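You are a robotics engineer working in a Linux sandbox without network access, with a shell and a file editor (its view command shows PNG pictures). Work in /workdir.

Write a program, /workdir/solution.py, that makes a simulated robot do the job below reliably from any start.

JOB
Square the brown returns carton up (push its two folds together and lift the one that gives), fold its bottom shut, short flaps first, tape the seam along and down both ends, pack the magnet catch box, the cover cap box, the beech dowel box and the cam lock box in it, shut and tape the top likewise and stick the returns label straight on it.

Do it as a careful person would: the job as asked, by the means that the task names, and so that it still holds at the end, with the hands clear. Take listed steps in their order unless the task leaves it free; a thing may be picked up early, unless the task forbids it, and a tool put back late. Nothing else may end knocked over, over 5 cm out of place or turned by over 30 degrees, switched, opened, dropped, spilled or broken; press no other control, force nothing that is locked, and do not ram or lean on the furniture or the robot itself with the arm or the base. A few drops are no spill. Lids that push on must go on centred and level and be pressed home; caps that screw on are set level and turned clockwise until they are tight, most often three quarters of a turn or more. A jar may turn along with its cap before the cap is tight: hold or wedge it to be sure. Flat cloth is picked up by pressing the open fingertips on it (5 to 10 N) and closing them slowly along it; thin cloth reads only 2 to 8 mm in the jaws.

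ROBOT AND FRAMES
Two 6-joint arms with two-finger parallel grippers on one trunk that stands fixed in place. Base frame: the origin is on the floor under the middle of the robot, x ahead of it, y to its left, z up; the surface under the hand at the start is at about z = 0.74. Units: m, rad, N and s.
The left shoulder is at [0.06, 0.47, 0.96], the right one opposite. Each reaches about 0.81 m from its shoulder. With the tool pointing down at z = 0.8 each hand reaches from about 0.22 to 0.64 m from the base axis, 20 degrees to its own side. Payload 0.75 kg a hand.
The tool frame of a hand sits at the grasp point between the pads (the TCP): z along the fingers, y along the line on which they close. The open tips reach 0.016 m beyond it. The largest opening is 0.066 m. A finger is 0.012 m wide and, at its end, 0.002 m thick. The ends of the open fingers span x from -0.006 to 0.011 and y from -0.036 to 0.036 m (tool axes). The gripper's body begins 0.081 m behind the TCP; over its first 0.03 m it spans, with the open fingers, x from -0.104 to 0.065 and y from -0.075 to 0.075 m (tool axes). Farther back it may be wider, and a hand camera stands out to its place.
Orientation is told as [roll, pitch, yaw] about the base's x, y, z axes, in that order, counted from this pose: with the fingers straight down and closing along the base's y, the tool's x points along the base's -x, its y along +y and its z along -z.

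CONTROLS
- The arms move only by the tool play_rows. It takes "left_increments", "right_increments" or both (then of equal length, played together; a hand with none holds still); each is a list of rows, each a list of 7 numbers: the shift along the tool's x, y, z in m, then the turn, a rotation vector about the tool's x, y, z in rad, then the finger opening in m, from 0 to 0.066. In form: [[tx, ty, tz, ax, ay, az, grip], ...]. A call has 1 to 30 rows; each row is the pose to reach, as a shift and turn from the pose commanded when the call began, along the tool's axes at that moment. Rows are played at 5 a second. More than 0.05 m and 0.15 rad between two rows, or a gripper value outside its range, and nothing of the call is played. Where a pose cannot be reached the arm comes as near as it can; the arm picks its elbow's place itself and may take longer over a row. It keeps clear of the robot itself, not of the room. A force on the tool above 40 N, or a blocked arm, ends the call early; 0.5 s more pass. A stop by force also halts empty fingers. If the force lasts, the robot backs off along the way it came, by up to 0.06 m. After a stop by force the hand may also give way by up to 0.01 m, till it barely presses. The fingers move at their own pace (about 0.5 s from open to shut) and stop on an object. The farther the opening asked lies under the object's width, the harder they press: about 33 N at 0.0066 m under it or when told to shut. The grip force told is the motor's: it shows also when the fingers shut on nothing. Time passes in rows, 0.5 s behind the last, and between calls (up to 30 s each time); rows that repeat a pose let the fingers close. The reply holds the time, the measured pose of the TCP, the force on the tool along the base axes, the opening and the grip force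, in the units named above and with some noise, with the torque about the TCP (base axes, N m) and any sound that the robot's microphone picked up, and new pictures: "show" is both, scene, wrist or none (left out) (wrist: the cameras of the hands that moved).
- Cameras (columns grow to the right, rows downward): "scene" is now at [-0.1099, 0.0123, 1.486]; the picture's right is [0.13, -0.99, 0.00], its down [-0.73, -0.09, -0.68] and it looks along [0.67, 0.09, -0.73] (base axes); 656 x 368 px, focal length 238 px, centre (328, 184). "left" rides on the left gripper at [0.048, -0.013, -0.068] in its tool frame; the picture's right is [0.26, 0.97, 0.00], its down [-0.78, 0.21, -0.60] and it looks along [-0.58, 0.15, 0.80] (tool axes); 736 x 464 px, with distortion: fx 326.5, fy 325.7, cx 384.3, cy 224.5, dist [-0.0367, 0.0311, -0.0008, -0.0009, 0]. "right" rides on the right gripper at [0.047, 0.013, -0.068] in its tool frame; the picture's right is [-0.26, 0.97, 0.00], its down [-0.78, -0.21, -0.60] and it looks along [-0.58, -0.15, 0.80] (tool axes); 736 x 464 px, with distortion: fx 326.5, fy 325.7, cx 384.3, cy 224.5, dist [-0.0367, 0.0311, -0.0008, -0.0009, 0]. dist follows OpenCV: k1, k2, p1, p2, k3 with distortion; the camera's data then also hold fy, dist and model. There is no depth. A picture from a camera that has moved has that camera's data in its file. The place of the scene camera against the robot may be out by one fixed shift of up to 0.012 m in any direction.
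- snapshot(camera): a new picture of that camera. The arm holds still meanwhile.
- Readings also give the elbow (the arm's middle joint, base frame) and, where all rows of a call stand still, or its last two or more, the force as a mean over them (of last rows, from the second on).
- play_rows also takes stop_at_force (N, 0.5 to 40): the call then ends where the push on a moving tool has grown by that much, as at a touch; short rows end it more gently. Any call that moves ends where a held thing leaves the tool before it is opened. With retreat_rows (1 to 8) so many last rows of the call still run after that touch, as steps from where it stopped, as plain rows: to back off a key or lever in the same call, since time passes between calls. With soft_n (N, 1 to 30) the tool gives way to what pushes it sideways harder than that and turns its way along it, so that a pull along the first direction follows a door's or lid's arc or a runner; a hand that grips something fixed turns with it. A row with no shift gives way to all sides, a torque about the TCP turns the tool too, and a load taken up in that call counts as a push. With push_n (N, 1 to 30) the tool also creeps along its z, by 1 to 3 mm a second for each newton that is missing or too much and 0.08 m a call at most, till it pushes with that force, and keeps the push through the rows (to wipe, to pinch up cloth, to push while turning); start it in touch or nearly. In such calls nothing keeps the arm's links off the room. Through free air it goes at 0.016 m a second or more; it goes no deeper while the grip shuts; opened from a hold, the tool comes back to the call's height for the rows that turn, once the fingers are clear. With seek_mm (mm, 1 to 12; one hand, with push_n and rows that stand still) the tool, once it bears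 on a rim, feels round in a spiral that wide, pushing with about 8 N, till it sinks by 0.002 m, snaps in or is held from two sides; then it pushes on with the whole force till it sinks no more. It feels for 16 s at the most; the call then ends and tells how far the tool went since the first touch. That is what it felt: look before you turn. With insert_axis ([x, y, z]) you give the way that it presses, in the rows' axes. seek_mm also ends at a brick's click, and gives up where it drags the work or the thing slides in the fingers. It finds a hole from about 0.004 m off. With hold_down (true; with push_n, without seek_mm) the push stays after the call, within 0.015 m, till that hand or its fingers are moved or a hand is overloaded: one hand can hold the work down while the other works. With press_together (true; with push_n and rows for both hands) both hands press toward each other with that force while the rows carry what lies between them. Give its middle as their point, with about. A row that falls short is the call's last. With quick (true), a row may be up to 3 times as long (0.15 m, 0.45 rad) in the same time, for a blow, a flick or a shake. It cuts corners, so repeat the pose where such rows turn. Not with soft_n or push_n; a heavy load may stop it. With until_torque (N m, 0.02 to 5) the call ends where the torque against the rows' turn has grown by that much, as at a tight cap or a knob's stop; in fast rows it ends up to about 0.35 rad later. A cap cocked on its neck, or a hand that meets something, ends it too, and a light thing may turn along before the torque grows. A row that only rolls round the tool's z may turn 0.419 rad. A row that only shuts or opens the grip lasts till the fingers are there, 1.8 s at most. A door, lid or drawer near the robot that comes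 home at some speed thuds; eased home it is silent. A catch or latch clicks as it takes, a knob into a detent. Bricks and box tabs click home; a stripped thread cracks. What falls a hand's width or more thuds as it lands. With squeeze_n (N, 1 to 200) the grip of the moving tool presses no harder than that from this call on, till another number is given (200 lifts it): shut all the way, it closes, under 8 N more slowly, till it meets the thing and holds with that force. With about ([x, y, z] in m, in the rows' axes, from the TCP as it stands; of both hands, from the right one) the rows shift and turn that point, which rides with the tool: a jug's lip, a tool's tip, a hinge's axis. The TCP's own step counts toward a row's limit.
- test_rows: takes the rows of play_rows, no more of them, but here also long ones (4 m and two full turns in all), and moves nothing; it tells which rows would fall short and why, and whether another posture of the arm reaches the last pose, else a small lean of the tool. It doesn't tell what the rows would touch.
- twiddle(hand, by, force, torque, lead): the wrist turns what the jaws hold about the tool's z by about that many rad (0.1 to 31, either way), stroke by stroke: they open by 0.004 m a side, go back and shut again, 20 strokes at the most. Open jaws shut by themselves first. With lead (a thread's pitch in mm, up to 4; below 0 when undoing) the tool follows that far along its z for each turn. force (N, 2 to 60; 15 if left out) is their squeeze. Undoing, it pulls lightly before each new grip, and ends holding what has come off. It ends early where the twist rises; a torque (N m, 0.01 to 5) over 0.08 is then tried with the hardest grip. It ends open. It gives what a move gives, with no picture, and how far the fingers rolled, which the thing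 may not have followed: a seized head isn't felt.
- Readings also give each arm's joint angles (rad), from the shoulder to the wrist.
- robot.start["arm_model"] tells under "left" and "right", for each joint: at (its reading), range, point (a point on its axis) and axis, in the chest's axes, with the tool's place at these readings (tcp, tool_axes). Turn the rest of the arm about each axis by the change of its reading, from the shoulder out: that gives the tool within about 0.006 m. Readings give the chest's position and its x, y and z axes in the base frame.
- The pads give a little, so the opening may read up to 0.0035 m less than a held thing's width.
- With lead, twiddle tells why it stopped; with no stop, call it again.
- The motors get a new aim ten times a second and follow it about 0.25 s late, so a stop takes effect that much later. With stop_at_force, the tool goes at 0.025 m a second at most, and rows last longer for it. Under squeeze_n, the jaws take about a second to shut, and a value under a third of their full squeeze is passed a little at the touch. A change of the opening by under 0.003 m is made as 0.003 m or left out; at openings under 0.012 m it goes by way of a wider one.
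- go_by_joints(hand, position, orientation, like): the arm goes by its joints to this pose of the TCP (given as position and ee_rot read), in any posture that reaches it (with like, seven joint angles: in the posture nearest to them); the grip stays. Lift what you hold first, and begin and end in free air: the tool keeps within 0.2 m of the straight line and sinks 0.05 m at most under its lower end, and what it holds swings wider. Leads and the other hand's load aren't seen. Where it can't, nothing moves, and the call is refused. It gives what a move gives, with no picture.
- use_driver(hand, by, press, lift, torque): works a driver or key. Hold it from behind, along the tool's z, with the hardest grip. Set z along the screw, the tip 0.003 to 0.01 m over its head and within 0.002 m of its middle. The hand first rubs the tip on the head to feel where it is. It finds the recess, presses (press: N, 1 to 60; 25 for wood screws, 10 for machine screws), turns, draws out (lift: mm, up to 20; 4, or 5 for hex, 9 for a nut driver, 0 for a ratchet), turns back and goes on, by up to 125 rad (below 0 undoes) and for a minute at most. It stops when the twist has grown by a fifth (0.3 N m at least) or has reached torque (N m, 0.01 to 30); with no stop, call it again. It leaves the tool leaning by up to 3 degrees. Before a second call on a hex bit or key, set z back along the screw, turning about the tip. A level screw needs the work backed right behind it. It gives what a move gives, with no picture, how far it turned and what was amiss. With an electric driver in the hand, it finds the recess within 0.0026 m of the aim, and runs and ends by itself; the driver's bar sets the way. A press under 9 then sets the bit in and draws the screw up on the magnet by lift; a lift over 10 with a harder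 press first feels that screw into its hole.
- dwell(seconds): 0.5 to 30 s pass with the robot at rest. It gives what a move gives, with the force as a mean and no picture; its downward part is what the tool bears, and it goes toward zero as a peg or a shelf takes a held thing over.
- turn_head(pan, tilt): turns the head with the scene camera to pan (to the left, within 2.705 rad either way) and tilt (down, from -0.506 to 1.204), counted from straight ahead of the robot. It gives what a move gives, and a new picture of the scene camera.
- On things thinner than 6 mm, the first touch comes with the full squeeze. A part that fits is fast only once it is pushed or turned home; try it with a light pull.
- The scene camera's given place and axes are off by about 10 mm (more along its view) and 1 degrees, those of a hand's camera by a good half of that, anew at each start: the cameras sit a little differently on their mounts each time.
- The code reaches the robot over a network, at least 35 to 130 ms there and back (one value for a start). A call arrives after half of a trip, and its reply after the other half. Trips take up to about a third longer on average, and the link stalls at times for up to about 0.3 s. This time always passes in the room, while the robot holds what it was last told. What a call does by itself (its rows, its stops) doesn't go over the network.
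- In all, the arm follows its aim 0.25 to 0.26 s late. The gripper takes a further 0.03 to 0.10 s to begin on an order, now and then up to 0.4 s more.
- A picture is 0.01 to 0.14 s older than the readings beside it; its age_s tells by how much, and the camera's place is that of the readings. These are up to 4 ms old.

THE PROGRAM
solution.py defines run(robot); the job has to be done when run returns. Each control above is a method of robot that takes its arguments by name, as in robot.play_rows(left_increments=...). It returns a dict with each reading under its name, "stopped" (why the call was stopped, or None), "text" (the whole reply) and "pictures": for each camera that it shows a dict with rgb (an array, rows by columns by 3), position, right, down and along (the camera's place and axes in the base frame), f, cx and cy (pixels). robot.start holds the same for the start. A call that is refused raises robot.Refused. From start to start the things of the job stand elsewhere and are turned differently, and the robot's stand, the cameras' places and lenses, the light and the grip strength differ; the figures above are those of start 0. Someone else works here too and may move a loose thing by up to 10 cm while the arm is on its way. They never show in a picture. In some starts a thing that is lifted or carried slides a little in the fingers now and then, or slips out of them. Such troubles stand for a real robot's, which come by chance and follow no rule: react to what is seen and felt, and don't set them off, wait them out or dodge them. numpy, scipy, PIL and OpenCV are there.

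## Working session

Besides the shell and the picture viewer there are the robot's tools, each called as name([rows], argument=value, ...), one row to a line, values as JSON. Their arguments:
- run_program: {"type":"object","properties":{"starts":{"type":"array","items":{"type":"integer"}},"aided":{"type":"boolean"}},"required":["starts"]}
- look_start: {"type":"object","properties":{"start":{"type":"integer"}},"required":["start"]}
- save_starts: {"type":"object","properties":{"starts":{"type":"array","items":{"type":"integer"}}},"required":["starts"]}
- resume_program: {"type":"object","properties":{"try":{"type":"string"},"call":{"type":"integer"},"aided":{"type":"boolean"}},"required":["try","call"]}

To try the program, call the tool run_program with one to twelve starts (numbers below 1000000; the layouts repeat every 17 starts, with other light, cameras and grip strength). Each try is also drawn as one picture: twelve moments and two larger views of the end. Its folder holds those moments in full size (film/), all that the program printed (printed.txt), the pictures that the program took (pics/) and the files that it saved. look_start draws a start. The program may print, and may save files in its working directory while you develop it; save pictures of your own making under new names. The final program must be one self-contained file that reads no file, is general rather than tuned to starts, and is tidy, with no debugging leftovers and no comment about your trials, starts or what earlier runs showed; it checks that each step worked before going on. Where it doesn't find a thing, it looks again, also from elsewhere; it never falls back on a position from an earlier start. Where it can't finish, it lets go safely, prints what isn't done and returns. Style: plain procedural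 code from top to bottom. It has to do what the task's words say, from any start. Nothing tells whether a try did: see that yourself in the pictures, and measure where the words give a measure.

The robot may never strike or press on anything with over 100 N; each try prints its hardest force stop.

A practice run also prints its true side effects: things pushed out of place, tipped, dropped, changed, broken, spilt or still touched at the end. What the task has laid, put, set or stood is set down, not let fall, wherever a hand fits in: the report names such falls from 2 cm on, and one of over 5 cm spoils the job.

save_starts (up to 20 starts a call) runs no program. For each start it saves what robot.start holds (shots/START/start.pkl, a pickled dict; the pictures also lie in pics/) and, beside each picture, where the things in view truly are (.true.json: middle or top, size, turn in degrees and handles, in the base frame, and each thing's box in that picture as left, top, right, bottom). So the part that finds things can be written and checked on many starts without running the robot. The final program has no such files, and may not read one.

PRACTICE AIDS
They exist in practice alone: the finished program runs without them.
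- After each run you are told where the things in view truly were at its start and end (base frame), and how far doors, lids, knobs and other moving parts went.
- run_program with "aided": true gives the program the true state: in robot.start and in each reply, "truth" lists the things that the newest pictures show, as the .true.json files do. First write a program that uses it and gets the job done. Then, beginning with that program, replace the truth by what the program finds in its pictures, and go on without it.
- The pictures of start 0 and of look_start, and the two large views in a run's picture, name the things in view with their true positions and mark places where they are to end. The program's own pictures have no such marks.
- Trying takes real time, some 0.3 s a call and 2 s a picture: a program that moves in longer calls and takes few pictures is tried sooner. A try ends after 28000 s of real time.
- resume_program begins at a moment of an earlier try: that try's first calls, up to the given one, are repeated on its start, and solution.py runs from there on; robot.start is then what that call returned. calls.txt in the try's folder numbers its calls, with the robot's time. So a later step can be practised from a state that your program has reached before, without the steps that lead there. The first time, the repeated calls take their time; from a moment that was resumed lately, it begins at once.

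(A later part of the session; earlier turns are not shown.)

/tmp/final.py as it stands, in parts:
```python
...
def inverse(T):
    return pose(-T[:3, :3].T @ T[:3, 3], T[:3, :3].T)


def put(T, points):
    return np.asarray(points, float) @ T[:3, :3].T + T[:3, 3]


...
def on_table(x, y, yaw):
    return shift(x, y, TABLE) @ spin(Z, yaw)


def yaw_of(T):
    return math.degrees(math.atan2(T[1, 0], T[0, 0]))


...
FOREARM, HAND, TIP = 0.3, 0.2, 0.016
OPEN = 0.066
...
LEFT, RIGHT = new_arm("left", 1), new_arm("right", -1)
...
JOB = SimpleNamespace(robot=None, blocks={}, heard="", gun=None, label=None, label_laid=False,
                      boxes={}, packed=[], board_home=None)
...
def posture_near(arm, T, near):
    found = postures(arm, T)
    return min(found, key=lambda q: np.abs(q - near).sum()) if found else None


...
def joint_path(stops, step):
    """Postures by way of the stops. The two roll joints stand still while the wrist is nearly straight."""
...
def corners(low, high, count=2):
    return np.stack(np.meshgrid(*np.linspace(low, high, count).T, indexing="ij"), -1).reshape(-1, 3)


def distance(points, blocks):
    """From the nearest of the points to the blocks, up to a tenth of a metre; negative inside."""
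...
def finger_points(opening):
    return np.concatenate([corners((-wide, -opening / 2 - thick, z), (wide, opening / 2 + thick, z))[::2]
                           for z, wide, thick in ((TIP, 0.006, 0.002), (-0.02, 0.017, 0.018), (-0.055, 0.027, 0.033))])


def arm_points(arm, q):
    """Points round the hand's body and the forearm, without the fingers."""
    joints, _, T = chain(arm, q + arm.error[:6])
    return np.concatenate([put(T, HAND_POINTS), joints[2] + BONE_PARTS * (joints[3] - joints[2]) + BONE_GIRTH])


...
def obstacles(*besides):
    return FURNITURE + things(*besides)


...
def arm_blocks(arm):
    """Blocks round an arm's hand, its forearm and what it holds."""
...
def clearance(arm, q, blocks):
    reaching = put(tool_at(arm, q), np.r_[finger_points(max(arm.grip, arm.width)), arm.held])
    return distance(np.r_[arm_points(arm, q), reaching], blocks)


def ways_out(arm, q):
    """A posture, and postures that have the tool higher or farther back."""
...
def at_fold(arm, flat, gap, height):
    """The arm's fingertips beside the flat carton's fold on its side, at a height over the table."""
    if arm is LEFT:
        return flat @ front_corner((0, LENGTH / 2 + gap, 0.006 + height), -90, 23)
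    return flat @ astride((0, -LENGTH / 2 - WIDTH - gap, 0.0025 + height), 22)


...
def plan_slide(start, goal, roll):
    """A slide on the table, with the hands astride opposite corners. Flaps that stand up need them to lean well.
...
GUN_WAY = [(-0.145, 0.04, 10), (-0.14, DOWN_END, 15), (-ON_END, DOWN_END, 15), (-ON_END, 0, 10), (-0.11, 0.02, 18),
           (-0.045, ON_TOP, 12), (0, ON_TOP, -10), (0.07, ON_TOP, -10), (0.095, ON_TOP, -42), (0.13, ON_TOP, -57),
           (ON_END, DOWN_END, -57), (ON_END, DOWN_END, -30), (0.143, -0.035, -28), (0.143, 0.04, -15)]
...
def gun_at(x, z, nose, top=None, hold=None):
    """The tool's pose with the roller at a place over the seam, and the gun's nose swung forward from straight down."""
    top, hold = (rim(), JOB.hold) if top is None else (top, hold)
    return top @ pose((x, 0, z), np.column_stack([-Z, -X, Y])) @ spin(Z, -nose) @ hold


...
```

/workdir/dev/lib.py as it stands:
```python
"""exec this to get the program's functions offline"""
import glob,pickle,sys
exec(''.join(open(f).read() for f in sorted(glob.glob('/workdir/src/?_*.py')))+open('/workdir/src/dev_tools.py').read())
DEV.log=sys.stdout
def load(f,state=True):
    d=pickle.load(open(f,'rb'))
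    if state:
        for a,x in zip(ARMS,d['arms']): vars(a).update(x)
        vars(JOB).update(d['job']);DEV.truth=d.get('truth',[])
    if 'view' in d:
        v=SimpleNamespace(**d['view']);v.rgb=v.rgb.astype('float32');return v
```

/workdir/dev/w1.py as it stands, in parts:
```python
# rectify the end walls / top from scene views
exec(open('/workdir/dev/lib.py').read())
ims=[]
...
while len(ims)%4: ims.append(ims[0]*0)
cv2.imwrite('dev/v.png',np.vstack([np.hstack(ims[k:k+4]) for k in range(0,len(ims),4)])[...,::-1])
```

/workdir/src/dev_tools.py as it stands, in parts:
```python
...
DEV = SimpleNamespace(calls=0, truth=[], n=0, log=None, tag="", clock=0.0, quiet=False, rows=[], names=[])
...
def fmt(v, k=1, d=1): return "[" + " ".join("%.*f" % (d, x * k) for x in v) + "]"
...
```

```bash
cd /workdir; python3 - <<'EOF'
exec(open('/workdir/dev/lib.py').read())
for d in ['082_start%d'%s for s in (104,106,108,109,111,117,118)]:
    v=load(sorted(glob.glob('runs/%s/v*r_tape_shut2*'%d))[2])
    o=[]
    for k in (1,2):
        g=gun_at(*GUN_WAY[k])@inverse(JOB.hold)
        o.append(round(distance(put(g,corners((-0.06,-0.012,-0.029),(0.012,0.04,0.029),6)),JOB.blocks['feeder']),3))
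    print(d,o, list(JOB.blocks))
v=load(sorted(glob.glob('runs/082_start104/v*r_tape_shut2*'))[0]); cv2.imwrite('dev/v.png',v.rgb.astype('uint8')[...,::-1])
EOF
cat src/d_find.py | sed -n 1,178p
```

```text
082_start104 [np.float64(0.067), np.float64(0.083)] ['card', 'board', 'feeder', 'carton']
082_start106 [np.float64(0.099), 0.1] ['card', 'board', 'feeder', 'carton']
082_start108 [0.1, 0.1] ['card', 'board', 'feeder', 'carton']
082_start109 [np.float64(0.018), np.float64(0.031)] ['card', 'board', 'feeder', 'carton']
082_start111 [0.1, 0.1] ['card', 'board', 'feeder', 'carton']
082_start117 [np.float64(-0.013), np.float64(-0.002)] ['card', 'board', 'feeder', 'carton']
082_start118 [0.1, 0.1] ['card', 'board', 'feeder', 'carton']


# ---------------------------------------------------------------- fitting outlines

def drops(image, pixels, normals, reach, least):
    """For each pixel the way along its normal to the best drop of the image within reach, near ones preferred."""
    step = max(0.5, reach / 24)
    ways = np.arange(-reach - 3 * step, reach + 3.5 * step, step)
    profile = sample(image, pixels[:, None] + normals[:, None] * ways[:, None])
    drop = np.nan_to_num(profile[:, :-4] - profile[:, 4:])
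    before, here, after, ways = drop[:, :-2], drop[:, 1:-1], drop[:, 2:], ways[3:-3]
    worth = np.where((here >= before) & (here > after) & (here > least), here / (1 + (1.5 * ways / reach) ** 2), 0)
    best = np.arange(len(pixels)), worth.argmax(axis=1)
    peak = 0.5 * (after - before)[best] / np.maximum((2 * here - before - after)[best], 1e-6)
    return np.where(worth[best] > 0, ways[best[1]] + step * peak, np.nan)


def fit_outline(view, image, outline_at, sizes, reaches, least, sides_at=None):
    """Fits the unknowns of an outline to where the image drops. Gives them and the share of the outline that fits.

    sides_at may tell for each point on which side the outside lies, or with 0 that it does not show.
    """
    x, share = np.zeros(len(sizes)), 0.0
    for reach in reaches:
        points, ahead = outline_at(x)
        sides = sides_at(x) if sides_at else np.ones(len(points))
        pixels = project(view, points)
        normals = normals_at(pixels, project(view, ahead)) * sides[:, None]
        shown = np.flatnonzero((sides != 0) & np.isfinite(sample(image, pixels)))
        ways = drops(image, pixels[shown], normals[shown], reach, least)
        good, ways = shown[np.isfinite(ways)], ways[np.isfinite(ways)]
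        if len(good) < 12:
            return x, 0.0

        def misfit(unknowns):
            return np.sum((project(view, outline_at(unknowns)[0][good]) - pixels[good]) * normals[good], axis=1) - ways

        x = solve(misfit, sizes, reach / 5, guess=x)[0]
        share = np.sum(np.abs(misfit(x)) < 0.4 * reach) / len(shown)
    return x, share


def first_hit(origin, rays, blocks):
    """How far along each ray the first of the blocks lies, in lengths of the ray."""
    nearest = np.full(len(rays), np.inf)
    for frame, half in blocks:
        start, along = put(frame, origin), rays @ frame[:3, :3].T + 1e-12
        ends = (np.stack([-half, half])[:, None] - start) / along
        enter, leave = ends.min(axis=0).max(axis=1), ends.max(axis=0).min(axis=1)
        nearest = np.where((enter < leave) & (leave > 0), np.minimum(nearest, enter), nearest)
    return nearest


def block_edges(blocks, spacing):
    """Points along the edges of the blocks, and a point a little farther on for each."""
    found = [np.array(outline([(corner, corner + 2 * half * axis) for axis in np.eye(3) if half @ axis > spacing
                               for corner in corners(-half, half) if corner @ axis < 0], spacing)) for _, half in blocks]
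    return lambda moved: np.concatenate([put(inverse(frame), each) for (frame, _), each in zip(moved, found)], axis=1)


def silhouette_sides(view, points, ahead, blocks, hiding):
    """For points on the edges of blocks, on which side the camera sees past all of them, or 0."""
    eye = view.camera[:3, 3]
    aside = np.cross(ahead - points, points - eye)
    aside *= 0.0004 / np.linalg.norm(aside, axis=1, keepdims=True)
    left, right = (np.isinf(first_hit(eye, points + way * aside - eye, blocks)) for way in (1, -1))
    return (1.0 * right - left) * (first_hit(eye, points - eye, hiding) > 1)


def robot_blocks():
    """What of the robot may hide things from the scene camera."""
    return [PLATFORM] + [each for arm in ARMS for each in arm_blocks(arm) + [
        block(arm.pose, (-0.02, -arm.width / 2 - 0.02, -0.08), (0.02, arm.width / 2 + 0.02, TIP))]]


def rectangle(low, high, z=0.0):
    ring = [(low[0], low[1], z), (high[0], low[1], z), (high[0], high[1], z), (low[0], high[1], z)]
    return list(zip(ring, ring[1:] + ring[:1]))


def cylinder(middle, radius, half):
    return np.array([middle + put(spin(Z, turn), (radius, 0, z)) for turn in range(0, 360, 15) for z in (-half, half)])


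def rounded_box(low, high, radius):
    ball = [radius * unit(way) for way in corners((-1, -1, -1), (1, 1, 1), 4)]
    return np.concatenate([corner + ball for corner in corners(np.add(low, radius), np.subtract(high, radius))])


def silhouette(view, frame, body):
    """The outline, as the camera sees it, of a convex body whose corners are given in a frame."""
    ring = body[cv2.convexHull(project(view, put(frame, body)).astype(np.float32), clockwise=True, returnPoints=False)[:, 0]]
    return [pair for pair in zip(ring, np.roll(ring, -1, axis=0)) if np.linalg.norm(pair[1] - pair[0]) > 0.001]


def fit_rigid(view, image, frame, segments, sizes, reach, least):
    """Fits the pose of a frame that carries an outline, looking so far for it. Gives the pose and the share that fits."""
    points, ahead = outline(segments, 0.003)
    first = reach * view.lens[0, 0] / np.linalg.norm(put(frame, points.mean(axis=0)) - view.camera[:3, 3])
    x, share = fit_outline(view, image, lambda x: put(frame @ nudge(x), np.array([points, ahead])), np.array(sizes),
                           np.geomspace(max(first, 3), 3, 5), least)
    return frame @ nudge(x), share


def spot(view, parts, centre, half, height, step, yaws, count=1):
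    """The scores and poses of the best matches of a level pattern. Each part is an image and a test for its area."""
    tops = [from_above(view, image.astype(np.float32), centre, (half, half), height, step) for image, _ in parts]
    grid, places = np.stack(np.meshgrid(*[np.arange(-60, 61) * step] * 2, indexing="ij"), -1), tops[0][1]
    scores = []
    for yaw in yaws:
        areas = [inside(*np.moveaxis(grid @ spin(Z, yaw)[:2, :2], -1, 0)).astype(np.float32) for _, inside in parts]
        scores.append(np.prod([np.maximum(cv2.filter2D(np.nan_to_num(top), -1, area / area.sum(), borderType=cv2.BORDER_CONSTANT), 0)
                               for (top, _), area in zip(tops, areas)], axis=0))
    scores, found = np.array(scores), []
    for _ in range(count):
        turn, *place = np.unravel_index(scores.argmax(), scores.shape)
        found.append((scores.max() ** (1 / len(parts)), pose(places[tuple(place)]) @ spin(Z, yaws[turn])))
        scores[:, np.linalg.norm(places - places[tuple(place)], axis=-1) < 0.042] = 0
    return found


def within(half, outer=None):
    """The test for a rectangle about the origin, or for the band between it and a margin outside it."""
    def test(u, v):
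        beyond = np.maximum(np.abs(u) - half[0], np.abs(v) - half[1])
        return beyond < 0 if outer is None else (beyond > 0) & (beyond < outer)
    return test


def look_at(arm, target, distance_off, attempt=0):
    """Looks down at a target between the open fingers, from another side at each attempt. Gives the view, or None."""
    bearing = math.degrees(math.atan2(*(target - arm.shoulder)[1::-1]))
    slants = [(8, 0), (24, 55), (24, -55), (34, 0), (16, 110), (16, -110), (20, 0)]
    views = [[aiming(arm, target - distance_off * (spin(Z, bearing + side) @ spin(Y, 90 - slant))[:3, 0], target, bearing + turn)]
             for slant, side in np.roll(slants, -attempt, axis=0) for turn in (180 + 0.6 * side, 0.6 * side)]
    score, plan, posture = best_plan(arm, views, obstacles(), 0.4)
    if score <= 0:
        return None
    arm.grip = OPEN
    swing(arm, plan[0], posture)
    return look(arm)


def find(arm, what, spot_in, sight_in, middle, last=None):
    """Finds a thing exactly with a hand camera: where the scene camera suggests, where it last was, or anywhere."""
    for attempt in range(3):
        places = [put(rough, middle) for rough in spot_in(look(), (0.42, 0.0), 0.75) + [last] if rough is not None]
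        for place in places + [vec(0.45, aside * arm.side, TABLE) for aside in (0.25, 0.55)] * (attempt > 0):
            view = look_at(arm, place, 0.3 + 0.04 * attempt, attempt)
            for rough in spot_in(view, place[:2], 0.25) if view else []:
                thing = sight_in(view, rough)
                if thing is not None:
                    return thing
        park(arm)
    raise Trouble(f"the {what} is not to be seen")


def close_in(arm, thing, hold, sight, stops):
    """Takes the hand to its hold on a thing by way of stops, at each of which it finds the thing anew.

    The hold and the stops are given in the thing's frame. Gives the thing's pose.
    """
    for stop in stops:
        move(arm, thing @ stop, speed=0.08)
        thing = sight(look(arm), thing)
        if thing is None:
            raise Lost("a thing is no longer where it was seen")
    move(arm, thing @ stops[-1], thing @ hold, speed=0.05)
    settle(arm)
    return thing


def empty_hand(arm):
    arm.holds, arm.point, arm.load, arm.held = None, np.zeros(3), NO_LOAD, np.zeros((0, 3))


def either(found, otherwise):
    return otherwise if found is None else found
```

View /workdir/dev/v.png

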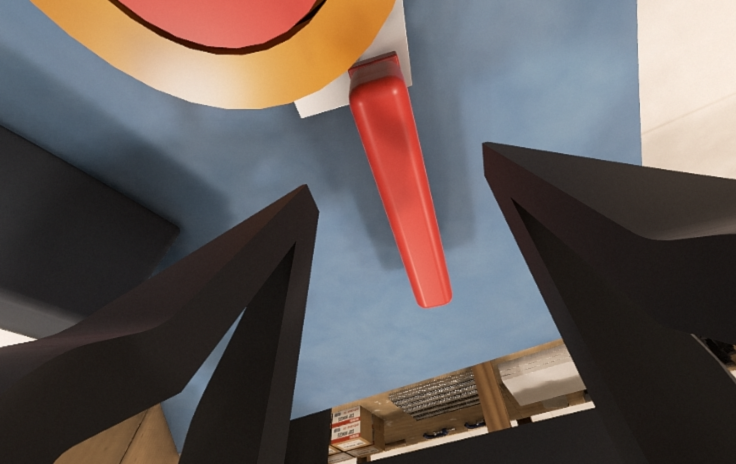

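```bash
cd /workdir; cat src/h_pack.py
```

```text
# ---------------------------------------------------------------- packing

# A box's frame lies under its middle, with x along its length. On its top is a white sticker with a coloured count.
BOX, STICKER, BOARD = vec(0.072, 0.048, 0.036), vec(0.0284, 0.0151), vec(0.2, 0.19, 0.009)
BOX_LOW, BOX_HIGH = BOX * (-0.5, -0.5, 0), BOX * (0.5, 0.5, 1)
BOX_GRIP = fingers((0, 0, BOX[2] - 0.012), 0, 18)
BOX_INKS = {"magnet catch box": (0.8, -0.33, -0.47), "cover cap box": (-0.7, 0.0, 0.7),
            "beech dowel box": (-0.5, 0.8, -0.3), "cam lock box": (0.6, 0.2, -0.8)}
FLOOR = 0.007

# The boxes lie two by two about the carton's middle, where the short flaps can swing down past them.
SLOTS = [(-1, -1), (1, -1), (-1, 1), (1, 1)]


def spot_board(view):
    """The pose of the board under the boxes, or None."""
    blue = hue(view) < 0.2
    parts = [(~blue, within(BOARD / 2 - 0.003)), (blue, within(BOARD / 2 + 0.004, 0.016)), (~blue, within(BOARD / 2 - 0.02, 0.017))]
    (score, board), = spot(view, parts, (0.45, 0.22), 0.3, TABLE + BOARD[2], 0.004, range(-90, 90, 3))
    log("    board %.2f" % score, fmt(board[:2, 3], 1, 3), round(yaw_of(board)), (true("returns board") or {}).get("centre"), (true("returns board") or {}).get("yaw"))  #D
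    return board if score > 0.8 else None


def board_blocks(board):
    return [block(board, (-0.1, -0.1, -BOARD[2]), (0.1, 0.1, 0))]


def note_board(board):
    JOB.board, JOB.blocks["board"] = board, board_blocks(board)


def find_board():
    for _ in range(3):
        view = look()
        board = spot_board(view)
        if board is not None:
            note_board(board)
            return view
        park(LEFT, RIGHT)
    raise Trouble("the board with the boxes is not to be seen")


def sight_board(view):
    """Fits the board's outline, and notes its pose where that fits well."""
    fits = [fit_rigid(view, hue(view), JOB.board @ spin(Z, turn), rectangle(-BOARD[:2] / 2, BOARD[:2] / 2),
                      (0.02, 0.02, 0.002, 0.003, 0.003, 0.1), 0.02, 0.15) for turn in (0, 90)]
    board, share = max(fits, key=lambda each: each[1])
    log("    board fit %.2f" % share, fmt(board[:3, 3], 1, 3), round(yaw_of(board)))  #D
    if share > 0.6:
        note_board(on_table(*board[:2, 3], yaw_of(board)) @ shift(z=BOARD[2]))


def plan_board_drag(move_by):
    """The left hand's fingertips on the board, in the lane between the boxes."""
    boxes = [each for name in BOX_INKS for each in JOB.blocks.get(name, [])]
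    stances = [fingers((0, 0, 0), heading, 3) for heading in range(-90, 270, 90)]
    stances = [T for T in stances if distance(put(JOB.board @ T, finger_points(0.05)), boxes) > 0.002]
    return best_plan(LEFT, [dragging_way(JOB.board, pose(move_by) @ JOB.board, T) for T in stances], obstacles(*BOX_INKS))


def drag_board(move_by):
    score, plan, posture = plan_board_drag(move_by)
    log("   board drag", fmt(move_by, 1000, 0), round(score, 2))  #D
    if score <= 0:
        raise Trouble("the left arm finds no way to move the board")
    LEFT.grip = 0.05
    swing(LEFT, raised(plan[0], 0.02), posture)
    drag([LEFT], [plan], 10)
    find_board()


def sight_box(view, box, sizes=(0.01, 0.01, 0.005, 0.004, 0.004, 0.2), reach=0.007, least=0.6):
    """Fits the sticker of a box. Gives the box's pose, or None."""
    top, share = fit_rigid(view, -hue(view), box @ shift(z=BOX[2]), rectangle(-STICKER, STICKER), sizes, reach, 0.1)
    log("    box", fmt(twist_of(inverse(box) @ top @ shift(z=-BOX[2])), 1000), "%.2f" % share)  #D
    return top @ shift(z=-BOX[2]) if share > least else None


def ink_of(view, box):
    """The colour of the count on a box's sticker, against that of the name, which is black and takes more ink."""
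    reach = STICKER * (0.8, 0.78)
    pixels = project(view, put(box, corners((*-reach, BOX[2]), (*reach, BOX[2]), 40)[::40])).reshape(40, 40, 2)
    colours = np.stack([np.nan_to_num(sample(view.rgb[..., k], pixels)) for k in range(3)], axis=-1)
    taken = np.percentile(colours, 80, axis=(0, 1)) - colours
    lines = [(half * (half.max(axis=-1, keepdims=True) > 15)).sum(axis=(0, 1)) + 1 for half in (taken[:, :19], taken[:, 21:])]
    count, name = sorted(lines, key=sum)
    log("     lines", count.round(), name.round())  #D
    return unit(name / name.sum() - count / count.sum() + 1e-9)


def boxes_in(view, centre, height):
    """The boxes that show with their tops at about a height."""
    tone = hue(view)
    parts = [((tone > 0.12) & (tone < 0.62), within(STICKER)), (tone > 0.7, within(STICKER + 0.001, 0.006))]
    boxes = [sight_box(view, top @ shift(z=-BOX[2]), (0.01, 0.01, 0.008, 0.03, 0.03, 0.2), 0.004, 0.8)
             for score, top in spot(view, parts, centre, 0.22, height, 0.002, range(-90, 90, 6), 6) if score > 0.6]
    return [box for box in boxes if box is not None]


def apart(A, B):
    return np.linalg.norm((A - B)[:2, 3])


def in_carton(box):
    return "carton" in JOB.blocks and np.all(np.abs(put(inverse(JOB.stand), box[:3, 3])[:2]) < (LENGTH / 2, WIDTH / 2))


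def survey_boxes(wanted, place):
    """Finds the boxes that are not yet packed, at least the wanted ones, and tells them apart by print and last place."""
    names, seen = [name for name in BOX_INKS if name not in JOB.packed], []
    for attempt in range(7):
        centre = (place, JOB.board[:3, 3])[attempt % 2][:2]
        view = look_at(LEFT, vec(*centre, TABLE + 0.04), 0.36, attempt)
        if view is None:
            continue
        sight_board(view)
        for box in boxes_in(view, centre, TABLE + BOX[2] + 0.008):
            log("    ink", fmt(ink_of(view, box), 1, 2), fmt(box[:3, 3], 1, 3))  #D
            same = [inks for other, inks in seen if apart(box, other) < 0.03]
            if not in_carton(box):
                seen = [each for each in seen if apart(box, each[0]) >= 0.03] + [(box, sum(same, [ink_of(view, box)]))]
        fits = [[np.mean(inks, axis=0) @ unit(BOX_INKS[name]) + (name in JOB.boxes and apart(box, JOB.boxes[name]) < 0.012)
                 for box, inks in seen] for name in names]
        found = {names[row]: seen[column][0] for row, column in zip(*linear_sum_assignment(fits, maximize=True))}
        if len(found) == len(names) or (attempt > 2 and all(name in found for name in wanted)):
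            for name, box in found.items():
                JOB.boxes[name], JOB.blocks[name] = box, [block(box, BOX_LOW, BOX_HIGH)]
            return
    raise Trouble("a box is not to be seen")


def way_into(stand, slot, tilt):
    """A box's poses from above the flaps to against a long wall, and down along it.

    It pushes the carton a little way, so that it is sure to lie against the wall: the two rows only just fit.
    """
    along, across = slot
    x, tilt = 0.033 * along, -along * tilt
    stops = [(0, 0.015, 0.195, 25), (0, 0.024, 0.11, 15), (0.3 * x, 0.028, 0.058, tilt), (x, 0.032, 0.054, tilt),
             (x, 0.046, 0.054, tilt), (x, 0.0455, 0.03, tilt), (x, 0.0455, FLOOR + 0.002, tilt)]
    return [stand @ shift(x, across * y, z) @ spin(Y, tilted) @ spin(Z, 90 * across) for x, y, z, tilted in stops]


def plan_packing(stand, slot, hold=BOX_GRIP):
    return best_plan(LEFT, [[box @ hold for box in way_into(stand, slot, tilt)] for tilt in (8, 6, 11, 4)], FURNITURE)


def box_in_hand(hold):
    """The tool's pose in the frame of the box that it holds."""
    view = look(LEFT)
    if abs(LEFT.width - BOX[1]) > 0.005:
        raise Lost("the box is not between the fingers")
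    tool = view.camera @ inverse(eye_in_tool(LEFT))
    box = sight_box(view, tool @ inverse(hold), (0.01, 0.002, 0.005, 0.02, 0.15, 0.03))
    return hold if box is None else inverse(box) @ tool


def spread_carton(stand):
    """The blocks of the carton as it stands for packing."""
    return carton_blocks(carton_at(stand, UPRIGHT), 0, np.array([(SPREAD, SPREAD, 0, 0), (90, 90, 90, 90)]))


def plan_picking(name, stand):
    """The way down to a box from well clear of the carton. Where room is short, the fingers may come a little askew."""
    away = unit((JOB.boxes[name] - stand)[:3, 3] * (1, 1, 0))
    near = np.clip((0.28 - apart(JOB.boxes[name], stand)) / 0.08, 0, 1)
    stops = [pose(near * (out * away + up * Z) + height * Z)
             for out, up, height in ((0.05, 0.08, 0.07), (0.02, 0.04, 0.07), (0, 0, 0.07), (0, 0, 0.03), (0, 0, 0))]
    plans = [[stop @ JOB.boxes[name] @ spin(Z, turn + twist) @ BOX_GRIP for stop in stops]
             for twist in (0, 5, -5, 9, -9) for turn in (0, 180)]
    return best_plan(LEFT, plans, obstacles("carton") + spread_carton(stand), 0.4)


def pick_box(name, just_seen):
    """Glare may hide the sticker from close by; a box that was just seen twice in one place is then taken there."""
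    score, plan, posture = plan_picking(name, JOB.stand)
    log("   picking", name, round(score, 2))  #D
    if score <= 0:
        raise Trouble(f"the left arm finds no way to the {name}")
    LEFT.grip, JOB.picking = OPEN, (plan, posture)
    swing(LEFT, plan[0], posture)
    move(LEFT, plan[1])
    *stops, hold = (inverse(JOB.boxes[name]) @ T for T in plan[2:])
    close_in(LEFT, JOB.boxes[name], hold, lambda view, box: either(sight_box(view, box), box if just_seen else None), stops)
    set_grip(LEFT, 0.0, squeeze_n=18)
    del JOB.blocks[name]
    LEFT.holds, LEFT.held, LEFT.load = name, put(inverse(BOX_GRIP), corners(BOX_LOW, BOX_HIGH)), (0.08, np.zeros(3))
    move(LEFT, raised(LEFT.goal, 0.06))
    hold = box_in_hand(BOX_GRIP)
    move(LEFT, *plan[1::-1])
    return hold


def put_box_back():
    """Sets the held box down where it was taken from."""
    plan, posture = JOB.picking
    swing(LEFT, plan[0], posture)
    move(LEFT, *plan[1:], speed=0.06)
    set_grip(LEFT, OPEN)
    empty_hand(LEFT)
    move(LEFT, *plan[-2::-1])


def come_over(slot):
    """Brings the held box over the carton, and makes sure that the carton is still under it. Gives the way in."""
    see_carton()
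    for _ in range(3):
        score, plan, posture = plan_packing(JOB.stand, slot)
        log("   packing", round(score, 2))  #D
        if score <= 0:
            break
        swing(LEFT, plan[0], posture)
        if see_carton() < 0.006:
            return plan
    raise Trouble("the left arm finds no way into the carton")


def put_box(slot, hold):
    """Lowers the held box into its slot."""
    plan = come_over(slot)
    boxes = [T @ inverse(BOX_GRIP) for T in plan]
    move(LEFT, plan[1], boxes[2] @ hold, speed=0.08)
    if miss(LEFT)[2] > 0.009:
        move(LEFT, *plan[1::-1])
        raise Trouble("something is in a box's way into the carton")
    for farther in (0.0, 0.005, 0.01):
        hold, wall = box_in_hand(hold), pose(farther * slot[1] * JOB.stand[:3, 1])
        move(LEFT, boxes[3] @ hold, speed=0.04)
        settle(LEFT)
        move(LEFT, wall @ boxes[4] @ hold, speed=0.02)
        move(LEFT, *[wall @ boxes[5] @ hold] * 2, speed=0.03)
        if (LEFT.pose @ inverse(box_in_hand(hold)) - boxes[5])[2, 3] < 0.007:
            break
        move(LEFT, boxes[3] @ hold, speed=0.04)
    else:
        move(LEFT, *plan[2::-1])
        raise Trouble("a box does not go down into the carton")
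    move(LEFT, wall @ boxes[6] @ hold, speed=0.03)
    set_grip(LEFT, BOX[1] + 0.004)
    JOB.packed.append(LEFT.holds)
    empty_hand(LEFT)
    move(LEFT, wall @ boxes[5] @ hold, plan[3], speed=0.05)
    move(LEFT, *plan[2::-1])


def pack_box(name, slot):
    steady = False
    for _ in range(6):
        try:
            return put_box(slot, pick_box(name, steady))
        except Lost as why:
            log("   LOST", why)  #D
            before = JOB.boxes[name][:3, 3]
            place = LEFT.pose[:3, 3] if LEFT.holds else before
            if LEFT.holds and in_carton(LEFT.pose) and place[2] < TABLE + LONG_WALL + FLAP:
                JOB.packed.append(name)
                empty_hand(LEFT)
                return move(LEFT, *plan_packing(JOB.stand, slot)[1][2::-1])
            empty_hand(LEFT)
            survey_boxes([name], place)
            steady = np.linalg.norm(JOB.boxes[name][:3, 3] - before) < 0.005
    raise Trouble(f"the {name} cannot be held")


def plan_closing_up(stand, side):
    """The merit, plan, posture and arm for open fingers to push the two boxes at one end toward the middle."""
    end = stand @ spin(Z, 90 - 90 * side)
    stops = ((0.066, 0.2), (0.066, 0.12), (0.069, 0.052), (0.075, 0.036), (0.059, 0.036))
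    plans = [[end @ fingers((x, 0, z), 0, *stance) for x, z in stops] for stance in ((25, 0), (22, 180))]
    return max(((*best_plan(arm, plans, FURNITURE), arm) for arm in ARMS), key=lambda each: each[0])


def close_up_boxes():
    """Pushes the boxes together, so that the short flaps can swing down past them."""
    for side in (1, -1):
        see_carton()
        score, plan, posture, arm = plan_closing_up(JOB.stand, side)
        log("   closing up", arm.name, round(score, 2))  #D
        if score <= 0:
            raise Trouble("the arms find no way into the carton")
        park(RIGHT if arm is LEFT else LEFT)
        arm.grip = OPEN
        swing(arm, plan[0], posture)
        move(arm, *plan[1:3], speed=0.08)
        settle(arm)
        move(arm, *plan[3:], plan[-1], speed=0.02)
        peek("closed", arm)  #D
        move(arm, *plan[2::-1], speed=0.1)
        park(arm)
```

```bash
cd /workdir; cat src/f_flaps.py src/i_label.py
```

```text
# ---------------------------------------------------------------- the flaps

LONG, SHORT = slice(0, 2), slice(2, 4)
SPREAD = -35


def rim(stand=None, roll=None):
    """The frame amid the hinges of the long flaps that are uppermost."""
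    stand, roll = (JOB.stand, JOB.roll) if stand is None else (stand, roll)
    return stand @ shift(z=middle_height(roll) + LONG_WALL / 2)


def long_hinge(top, side):
    """The frame of a long flap's hinge, with x outward and z up."""
    return top @ spin(Z, 90 * side) @ shift(x=(WIDTH + CARD) / 2)


def short_hinge(top, side):
    return top @ spin(Z, 90 - 90 * side) @ shift((LENGTH + CARD) / 2, 0, (SHORT_WALL - LONG_WALL) / 2)


def on_flap(hinge, angle, radius, skew, lean, roll, gap=0.0):
    """The fingertips on the outer face of a flap that is folded in by an angle."""
    return hinge @ fingers(put(spin(Y, -angle), (CARD + gap, 0, radius)), 180 + skew, lean, roll)


def plan_pair(options_for):
    """The best plans for both hands, the right one clear of the left."""
    found, blocks = [], obstacles("carton")
    for arm in ARMS:
        found.append(best_plan(arm, options_for(arm), blocks))
        blocks = blocks + [each for T in (found[0][1] or [])[4:-4:3] for each in hand_blocks(T)]
    return together(found)


def there_and_back(first, way, lift):
    """A plan that leads to a way and along it, comes back by four poses, and rises from there."""
    return [first, *way, *way[-2:-6:-1], raised(way[-5], lift)]


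def plan_spreading(top):
    def option(arm, lean, skew):
        way = [on_flap(long_hinge(top, -arm.side), angle, 0.05, skew, lean, 0, -0.012) for angle in range(18, -79, -12)]
        return there_and_back(raised(way[0], 0.05), way, 0.05)
    return plan_pair(lambda arm: [option(arm, *each) for each in ((30, 90), (30, 110), (40, 90), (30, 70))])


def plan_short_folds(top):
    def option(arm, roll):
        hinge = short_hinge(top, arm.side)
        way = [on_flap(hinge, angle, 0.045, 0, np.interp(angle, (90, 135, 180), (20, 10, -5)), roll)
               for angle in np.linspace(0, 165, 9)]
        return there_and_back(on_flap(hinge, 0, 0.05, 0, 20, roll, 0.022), way, 0.085)
    return plan_pair(lambda arm: [option(arm, roll) for roll in (90, -90)])


def plan_long_folds(top, first):
    """Plans to fold in the long flaps, which stand at the first angle."""
    def option(arm, *stance):
        hinge = long_hinge(top, -arm.side)
        way = [on_flap(hinge, angle, np.interp(angle, (-30, 0), (0.055, 0.04)), *stance)
               for angle in (*np.linspace(first, 30, 4), 45, 60, 75, 88, 97)]
        return there_and_back(on_flap(hinge, first, 0.06, *stance, 0.032), way, 0.04)
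    return plan_pair(lambda arm: [option(arm, skew, lean, roll) for lean in (40, 50) for skew in (30, 0, -30, 45, -45)
                                  for roll in (180, 90, -90)])


def bend_flaps(planned, force, what, which, angle):
    """Takes both hands through their plans, letting the creases set halfway, and looks for the flaps near an angle.

    The hands go step by step, since the carton slides away from one that gets ahead.
    """
    plans = take_places(planned, (0.0, 0.0), what)
    check_carton_stayed()
    both(plans, slice(1, 2), speed=0.04)
    for k in range(2, len(plans[0]) - 5):
        glide(*((arm, [plan[k]], force * unit((plan[k] - plan[k - 1])[:3, 3])) for arm, plan in zip(ARMS, plans)), speed=0.04)
    peek("bent")  #D
    take(JOB.robot.dwell(seconds=5))
    both(plans, slice(-5, None), speed=0.06)
    upper_flaps()[which] = angle
    note_carton(JOB.stand, JOB.roll)
    park(LEFT, RIGHT)
    see_carton(12)


def spread_long_flaps():
    """Bends the long flaps outward, so that the hand fits in between them."""
    bend_flaps(plan_spreading(rim()), 0, "spread the flaps", LONG, SPREAD)


def fold_short_flaps():
    """Folds the short flaps well past level, so that they spring back to level."""
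    bend_flaps(plan_short_folds(rim()), 0, "fold the short flaps", SHORT, 90)


def fold_long_flaps():
    bend_flaps(plan_long_folds(rim(), upper_flaps()[LONG].min()), 6, "fold the long flaps", LONG, 52)


# ---------------------------------------------------------------- the label

# The label's frame lies at its middle, with x from the end that hangs over the feeder's edge to the other end.
LABEL, LABEL_HEIGHT = vec(0.057, 0.038), 0.075
FEEDER_LOW, FEEDER_HIGH = vec(-0.034, -0.06, -LABEL_HEIGHT), vec(0.086, 0.06, 0)


def spot_label(view, centre, half):
    """Likely poses of the label, to a centimetre, by its white paper on the dark feeder."""
    light, bright, found = whiteness(view), cv2.GaussianBlur(view.rgb, (0, 0), 0.7).max(axis=-1), []
    for level in np.percentile(light, 99) * vec(0.4, 0.55, 0.7):
        parts = [((light > level) & (light > 0.72 * bright), within(LABEL - 0.003)), (light < level, within(LABEL + 0.002, 0.012)),
                 (bright < level, lambda u, v: within(LABEL + 0.002, 0.016)(u, v) & (u > -0.02))]
        found = max(found, spot(view, parts, centre, half, TABLE + LABEL_HEIGHT, 0.003, range(-75, 76, 3), 3),
                    key=lambda each: each[0][0] if each else 0)
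    log("    label spot", [round(float(f[0]), 2) for f in found])  #D
    return [label for score, label in found if score > 0.75]


def sight_label(view, label, sizes=(0.01, 0.01, 0.002, 0.003, 0.003, 0.1), least=0.6):
    found, share = fit_rigid(view, whiteness(view), label, rectangle(-LABEL, LABEL), sizes, 0.006, 20)
    log("    label", fmt(twist_of(inverse(label) @ found), 1000), "%.2f" % share)  #D
    return found if share > least else None


def find_label():
    JOB.label = find(RIGHT, "label", spot_label, sight_label, 0 * X, JOB.label)
    JOB.blocks["feeder"] = [block(JOB.label, FEEDER_LOW, FEEDER_HIGH)]


# The fingertips pinch the label this far from its middle. Held so, it hangs down from them at about this angle.
PINCH, DROOP = vec(0.013 - LABEL[0], 0, 0), 41


def pinch(label, roll, height=0.0):
    """The hand at the end of a label that lies with its far edge where it belongs, the end lifted by a height."""
    span = LABEL[0] - PINCH[0]
    return label @ fingers(PINCH + (span - math.sqrt(span ** 2 - height ** 2), 0, height), 0, 62, roll)


def label_place(stand=None):
    """The label's place, lengthwise on the near long flap."""
    return rim(stand, UPRIGHT) @ shift(0.005, 0.03, TOP + 0.001)


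def plan_laying(roll, stand=None):
    label = label_place(stand)
    return merit(RIGHT, [raised(pinch(label, roll, 0.065), 0.03), pinch(label, roll)], obstacles("carton"))


def take_label():
    """Pinches the end that hangs over the feeder's edge, and peels the label off."""
    def way(roll):
        hold = pinch(JOB.label, roll)
        return [JOB.label @ shift(-0.04, 0, 0.012) @ inverse(JOB.label) @ hold, hold, pinch(JOB.label, roll, 0.075)]

    rolls = sorted((90, -90), key=lambda roll: -min(plan_laying(roll)[0], merit(RIGHT, way(roll), obstacles("feeder"))[0]))
    plan, posture = choose(RIGHT, [way(rolls[0])], obstacles("feeder"), "the label")
    JOB.label_roll, RIGHT.grip = rolls[0], 0.024
    swing(RIGHT, plan[0], posture)
    JOB.label = close_in(RIGHT, JOB.label, inverse(JOB.label) @ plan[1],
                         lambda view, label: sight_label(view, label, (0.004, 0.004, 0.002, 0.003, 0.003, 0.03), 0.55),
                         [inverse(JOB.label) @ plan[0]])
    set_grip(RIGHT, 0.0)
    RIGHT.holds = "label"
    move(RIGHT, *(pinch(JOB.label, rolls[0], height) for height in (0.02, 0.05, 0.075)), speed=0.03)
    move(RIGHT, raised(RIGHT.goal, 0.06), speed=0.06)
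    RIGHT.held = put(hanging_label(), corners((*-LABEL, -0.005), (*LABEL, 0.005)))


def put_label_back():
    """Lays the held label back on the feeder."""
    way = [pinch(JOB.label, JOB.label_roll, height) for height in (0.065, 0.04, 0.02, 0.0)]
    swing(RIGHT, raised(way[0], 0.03), best_posture(RIGHT, way)[1])
    move(RIGHT, *way, speed=0.03)
    set_grip(RIGHT, 0.012)
    empty_hand(RIGHT)
    move(RIGHT, pose(-0.04 * JOB.label[:3, 0]) @ RIGHT.goal, speed=0.03)


def hanging_label():
    """The pose of the held label in the right hand's frame."""
    return inverse(pinch(np.eye(4), JOB.label_roll, 0.065)) @ pose(PINCH + (0.024, 0, 0.065)) @ spin(Y, DROOP) @ pose(-PINCH)


def label_slip(view):
    """How the held label has slid and turned between the fingers, as a pose in its own frame."""
    tips = RIGHT.pose @ hanging_label() @ pose(PINCH)
    fits = [fit_rigid(view, whiteness(view), tips @ spin(Z, turn), rectangle(-LABEL - PINCH[:2], LABEL - PINCH[:2]),
                      (0.005, 0.005, 0.003, 0.03, 0.15, 0.1), 0.012, 20) for turn in (0, 10, -10, 20, -20)]
    seen, share = max(fits, key=lambda each: each[1] + 0.05 * (each is fits[0]))
    log("    hanging", fmt(twist_of(inverse(tips) @ seen), 1000), "%.2f" % share)  #D
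    if share < 0.35 and spot_label(look(), JOB.label[:2, 3], 0.12):
        empty_hand(RIGHT)
        raise Lost("the label has stayed on the feeder")
    x, y, *_, turn = twist_of(inverse(tips) @ seen) * (share > 0.35)
    return pose(PINCH) @ nudge((x, y, 0, 0, 0, turn)) @ pose(-PINCH)


def dab(arm, place, force):
    move(arm, raised(place, 0.006), speed=0.06)
    move(arm, *[place] * 3, push=-force * Z)
    move(arm, raised(place, 0.008), push=0 * Z)


def plan_dabs(arm, label, places):
    """The fingertips side by side over the first of some places along the label, and then on each of them."""
    stops = [(places[0], 0, 0.09)] + [(x, 0, 0) for x in places]
    return choose(arm, [[label @ fingers(stop, 90 + 90 * arm.side, lean, roll) @ shift(-0.006 * math.cos(math.radians(roll)))
                         for stop in stops] for lean in (12, 20, 30) for roll in (180, 0, 168, 192)],
                  obstacles("carton"), "the label")


def lay_label():
    """Sets the label's far edge down and lowers the rest. The left hand holds it while the right one lets go."""
    see_carton()
    label, roll = label_place(), JOB.label_roll
    score, posture = plan_laying(roll)
    log("   laying", round(score, 2))  #D
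    if score <= 0:
        raise Trouble("the right arm finds no way to lay the label")
    swing(RIGHT, raised(pinch(label, roll, 0.065), 0.03), posture)
    plan, posture = plan_dabs(LEFT, label, (0.045, 0.03, 0.015))
    LEFT.grip = 0.04
    swing(LEFT, plan[0], posture)
    check_carton_stayed()
    move(RIGHT, raised(pinch(label, roll, 0.065), 0.012), speed=0.04)
    settle(RIGHT)
    aim = label @ inverse(label_slip(look(LEFT)))
    move(RIGHT, raised(pinch(aim, roll, 0.065), 0.012), speed=0.04)
    settle(RIGHT)
    move(RIGHT, *(pinch(aim, roll, height) for height in (0.065, 0.055, 0.045, 0.035, 0.025, 0.015, 0.008)), speed=0.03)
    peek("laid", LEFT); log(true("returns label"))  #D
    empty_hand(RIGHT)
    JOB.label_laid = True
    for place in plan[1:]:
        dab(LEFT, place, 5)
    move(LEFT, *[plan[-1]] * 4, push=-8 * Z)
    set_grip(RIGHT, 0.008)
    move(RIGHT, pose(-0.03 * label[:3, 0]) @ RIGHT.goal, speed=0.02)
    peek("left", LEFT); log(true("returns label"))  #D
    move(RIGHT, pose(0.05 * Z - 0.02 * label[:3, 0]) @ RIGHT.goal)
    let_up()
    park(LEFT)


def see_label_on_carton():
    """The label's pose, seen from the hand over it."""
    view = look(RIGHT)
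    for label in [label_place()] + [label_place() @ shift(x, y) for x in (-0.01, 0.01) for y in (-0.01, 0.01)]:
        found = sight_label(view, label, least=0.5)
        if found is not None:
            return found
    return None


def press_label():
    """Presses the label down all along, from where it sticks to its loose end."""
    places = np.linspace(0.052, -0.052, 11)
    plan, posture = plan_dabs(RIGHT, label_place(), places)
    RIGHT.grip = 0.04
    swing(RIGHT, plan[0], posture)
    check_carton_stayed()
    label = either(see_label_on_carton(), label_place())
    off = shift(*(label - label_place())[:2, 3])
    for place in plan[1:]:
        dab(RIGHT, off @ place, 5)
    move(RIGHT, raised(RIGHT.goal, 0.06), plan[0])
    label = see_label_on_carton()
    log("   LABEL", None if label is None else fmt(twist_of(inverse(label_place()) @ label), 1000), true("returns label"))  #D
    park(RIGHT)
    if label is None or abs(wrap(yaw_of(label) - yaw_of(JOB.stand))) > 6:
        raise Trouble("the label is not seen to sit straight on the carton")
```

```bash
cd /workdir; cat > dev/r1.py <<'EOF'
exec(open('/workdir/dev/lib.py').read())
for s,goal in ((102,on_table(0.350,-0.075,109)),(114,on_table(0.339,-0.076,110))):
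    load(sorted(glob.glob(f'runs/082_start{s}/v*s_open_top*'))[0]); see=None
    score,plans,starts=plan_slide(JOB.stand,goal,0)
    q=starts[0]; LEFT.grip=OPEN
    print(s,round(score,2),'q',q.round(2),'tip',fmt(put(plans[0][0],TIP*Z),1,3),'z',fmt(plans[0][0][:3,2],1,2),'start',LEFT.q.round(2))
    print({n:round(float(clearance(LEFT,q,b)),3) for n,b in JOB.blocks.items()})
    bl=obstacles()+arm_blocks(RIGHT)
    for o in ways_out(LEFT,q)[1:]:
        p=joint_path([o,q],0.025)
        print(fmt(o-q,1,2),round(float(clearance(LEFT,o,bl)),3),{n:round(float(min(clearance(LEFT,x,b) for x in p)),3) for n,b in JOB.blocks.items() if min(clearance(LEFT,x,b) for x in p)<0.012})
EOF
python3 dev/r1.py
```

```text
102 0.44 q [ 1.18  0.44  1.98 -1.36  0.15  1.6 ] tip [0.297 0.011 0.818] z [0.41 -0.49 -0.77] start [ 0.17 -0.74  2.19  0.07  1.3  -0.19]
{'card': 0.1, 'board': 0.1, 'magnet catch box': 0.1, 'cover cap box': 0.1, 'beech dowel box': 0.1, 'cam lock box': 0.1, 'feeder': 0.1, 'carton': 0.015, 'gun': 0.1}
[0.00 -0.14 -0.03 0.62 0.09 -0.63] 0.015 {'carton': -0.008}
[0.04 -0.23 0.15 0.34 0.06 -0.32] 0.047 {'carton': -0.008}
[0.00 -0.32 -0.04 0.90 0.25 -0.93] 0.042 {'carton': -0.008}
[0.04 -0.38 0.06 0.81 0.23 -0.82] 0.054 {'carton': -0.008}
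[0.01 -0.53 -0.03 1.02 0.44 -1.07] 0.1 {'carton': -0.011}
[0.00 -0.25 0.00 0.00 0.00 0.00] 0.022 {'carton': -0.015}
[0.00 -0.50 0.00 0.00 0.00 0.00] 0.1 {'carton': -0.015}
[0.00 -0.80 0.00 0.00 0.00 0.00] 0.1 {'carton': -0.015}
[0.00 -0.55 0.25 0.00 0.00 0.00] 0.088 {'carton': -0.008}
[0.25 -0.45 0.00 0.00 0.00 0.00] 0.1 {'carton': -0.008}
[-0.25 -0.45 0.00 0.00 0.00 0.00] 0.1 {'carton': -0.012}
[0.00 -0.30 -0.40 0.00 0.00 0.00] 0.1 {'carton': -0.023}
114 0.44 q [ 1.23  0.42  2.   -1.29  0.21  1.68] tip [0.273 0.009 0.818] z [0.42 -0.48 -0.77] start [ 0.16 -0.73  2.18  0.11  1.3  -0.14]
{'card': 0.1, 'board': 0.1, 'magnet catch box': 0.1, 'cover cap box': 0.1, 'beech dowel box': 0.1, 'cam lock box': 0.1, 'feeder': 0.1, 'carton': 0.015, 'gun': 0.1}
[0.00 -0.14 -0.03 0.51 0.08 -0.53] 0.015 {'carton': -0.001}
[0.05 -0.23 0.14 0.29 0.07 -0.26] 0.047 {'carton': -0.001}
[0.01 -0.32 -0.04 0.79 0.24 -0.83] 0.04 {'carton': -0.002}
[0.05 -0.37 0.05 0.70 0.23 -0.71] 0.053 {'carton': -0.001}
[0.02 -0.53 -0.04 0.92 0.43 -0.98] 0.1 {'carton': -0.007}
[0.00 -0.25 0.00 0.00 0.00 0.00] 0.02 {'carton': -0.007}
[0.00 -0.50 0.00 0.00 0.00 0.00] 0.1 {'carton': -0.007}
[0.00 -0.80 0.00 0.00 0.00 0.00] 0.1 {'carton': -0.007}
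[0.00 -0.55 0.25 0.00 0.00 0.00] 0.084 {'carton': -0.001}
[0.25 -0.45 0.00 0.00 0.00 0.00] 0.08 {'carton': -0.009}
[-0.25 -0.45 0.00 0.00 0.00 0.00] 0.1 {'carton': -0.02}
[0.00 -0.30 -0.40 0.00 0.00 0.00] 0.1 {'carton': -0.017}
```

```bash
cd /workdir; awk '/^== /{on=($2=="square_up")} on' runs/082_start107/log.txt | grep -B26 -m1 '!!' | grep " r p" | cut -c1-110; echo; awk '/^== /{on=($2=="square_up")} on' runs/082_start106/log.txt | grep -B18 -m1 'TOUCH' | grep " r p\|TOUCH" | cut -c1-110; grep -h TOUCH runs/082_start*/log.txt | tr -s ' \n' ' '
```

```text
    87 r p[0.385 -0.190 0.756] e[2.5 -0.7 0.5] r[0.0 -0.2 0.1] f[10 6 3] w39.8 q[0.7 0.5 1.8 0.0 0.7 -0.6]
    88 r p[0.383 -0.189 0.757] e[1.1 -0.2 0.9] r[0.1 -0.3 -0.1] f[7 5 -6] w40.2 q[0.7 0.5 1.8 0.0 0.7 -0.6]
    89 r p[0.382 -0.190 0.816] e[-0.3 -0.7 0.0] r[-0.1 0.1 0.4] f[-0 -1 -4] w40.2 q[0.7 0.4 1.8 0.0 0.9 -0.6]
    92 r p[0.269 -0.419 1.058] e[-0.8 1.0 -2.2] r[0.0 0.2 -0.1] f[6 2 3] w40.2 q[0.2 -0.7 2.2 0.0 1.4 -0.2]
    96 r p[0.416 -0.251 0.833] e[0.1 -0.5 1.7] r[-0.2 -0.0 0.3] f[-6 -3 1] w44.9 q[0.4 0.4 1.9 0.5 0.9 -0.2]
    98 r p[0.415 -0.235 0.770] e[0.5 9.2 16.0] r[0.9 -1.4 0.9] f[-11 1 25] w42.5 q[0.4 0.5 1.9 0.6 0.8 -0.3]
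    99 r p[0.415 -0.234 0.767] e[1.0 10.6 12.6] r[1.1 -1.7 1.3] f[-12 11 27] w40.6 q[0.4 0.5 1.9 0.6 0.7 -0.3]
    100 r p[0.415 -0.233 0.763] e[0.7 11.2 9.4] r[1.1 -1.5 1.3] f[-16 13 30] w40.6 q[0.4 0.5 1.9 0.6 0.7 -0.3]
    101 r p[0.414 -0.231 0.764] e[-0.2 13.4 10.4] r[1.1 -1.6 1.6] f[0 1 2] w41.0 q[0.4 0.5 1.9 0.6 0.7 -0.3]

    78 r p[0.450 -0.291 0.832] e[-0.7 -0.4 1.2] r[0.0 -0.3 -0.0] f[-7 -2 1] w45.1 q[0.2 0.4 1.8 0.5 0.9 -0.1]
    80 r p[0.448 -0.285 0.754] e[-2.1 -0.1 -0.3] r[-0.1 0.2 -0.0] f[-5 -2 3] w45.1 q[0.2 0.6 1.9 0.6 0.7 -0.2]
    81 r p[0.454 -0.284 0.755] e[3.0 0.8 0.8] r[0.2 -0.4 0.1] f[-6 -1 2] w45.1 q[0.2 0.6 1.8 0.6 0.7 -0.2]
    82 r p[0.451 -0.286 0.754] e[0.5 -1.1 -0.4] r[-0.3 0.0 -0.2] f[6 2 -5] w45.1 q[0.2 0.6 1.9 0.6 0.7 -0.2]
    83 r p[0.449 -0.286 0.752] e[-1.1 -1.0 -0.6] r[0.1 -0.1 0.2] f[1 -0 2] w45.1 q[0.2 0.6 1.9 0.6 0.7 -0.2]
    84 r p[0.450 -0.286 0.751] e[-0.9 -1.3 0.0] r[0.0 -0.1 0.1] f[0 -0 4] w44.8 q[0.2 0.6 1.9 0.6 0.7 -0.2]
    85 r p[0.450 -0.286 0.751] e[-0.9 -1.3 1.5] r[0.0 -0.1 0.1] f[-3 -0 6] w44.8 q[0.2 0.6 1.9 0.6 0.7 -0.2]
    86 r p[0.450 -0.286 0.751] e[-0.5 -1.3 3.0] r[-0.0 -0.2 0.0] f[-3 -0 7] w44.8 q[0.2 0.6 1.9 0.6 0.7 -0.2]
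    87 r p[0.450 -0.286 0.751] e[-0.5 -1.3 4.5] r[-0.0 -0.2 0.0] f[-9 -3 12] w44.8 q[0.2 0.6 1.9 0.6 0.7 -0.2]
   TOUCH [1.5 0.0]
 TOUCH [-0.6 -1.1] TOUCH [1.5 -0.0] TOUCH [1.5 0.0] TOUCH [1.3 2.3] TOUCH [-1.1 1.0] TOUCH [0.4 0.5] TOUCH [-1.0 -0.4] TOUCH [-1.4 0.3] TOUCH [-1.3 0.9] TOUCH [0.4 1.2] 
```

```bash
cd /workdir; python3 - <<'EOF'
exec(open('/workdir/dev/lib.py').read())
v=load('runs/082_start107/v035s_square_up.pkl')
im=cv2.resize(v.rgb.astype('uint8')[60:320,200:620],None,fx=2.4,fy=2.4,interpolation=cv2.INTER_CUBIC)
cv2.imwrite('dev/v.png',im[...,::-1])
for t in DEV.truth:
    if 'carton' not in t['name']: print(t['name'],t.get('centre'),t.get('size'),t.get('yaw'))
for n,b in JOB.blocks.items():
    if n in('feeder','gun'): print(n,[(fmt(inverse(f)[:3,3],1,3),round(yaw_of(inverse(f))),h) for f,h in b])
flat=on_table(0.352,-0.012,14.8)
for stop in ((0.012, 0.08), (0.009, 0.03), (0.0075,0.016),(0.006, 0.003)):
    T=at_fold(RIGHT,flat,*stop); q=posture_near(RIGHT,T,RIGHT.q)
    print({n:(round(float(distance(put(T,finger_points(0.045)),b)),3),round(float(distance(arm_points(RIGHT,q),b)),3)) for n,b in JOB.blocks.items() if n in('feeder','gun')})
EOF
```

```text
magnet catch box [0.408, 0.401, 0.767] [0.072, 0.048, 0.036] 179.0
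cover cap box [0.304, 0.403, 0.767] [0.072, 0.048, 0.036] 179.0
beech dowel box [0.406, 0.305, 0.767] [0.072, 0.048, 0.036] 179.0
cam lock box [0.302, 0.307, 0.767] [0.072, 0.048, 0.036] 179.0
returns label [0.501, -0.325, 0.815] [0.076, 0.114, 0.0] -75.0
label feeder [0.526, -0.318, 0.777] [0.12, 0.118, 0.075] -75.0
feeder [('[0.529 -0.315 0.782]', 15, array([0.06  , 0.06  , 0.0375]))]
gun [('[0.536 -0.493 0.770]', -3, array([0.0885, 0.065 , 0.029 ])), ('[0.381 -0.502 0.765]', -3, array([0.0665, 0.0135, 0.0245]))]
{'feeder': (0.029, 0.074), 'gun': (0.1, 0.1)}
{'feeder': (0.009, 0.026), 'gun': (0.1, 0.085)}
{'feeder': (0.006, 0.016), 'gun': (0.1, 0.08)}
{'feeder': (0.006, 0.013), 'gun': (0.1, 0.077)}
```

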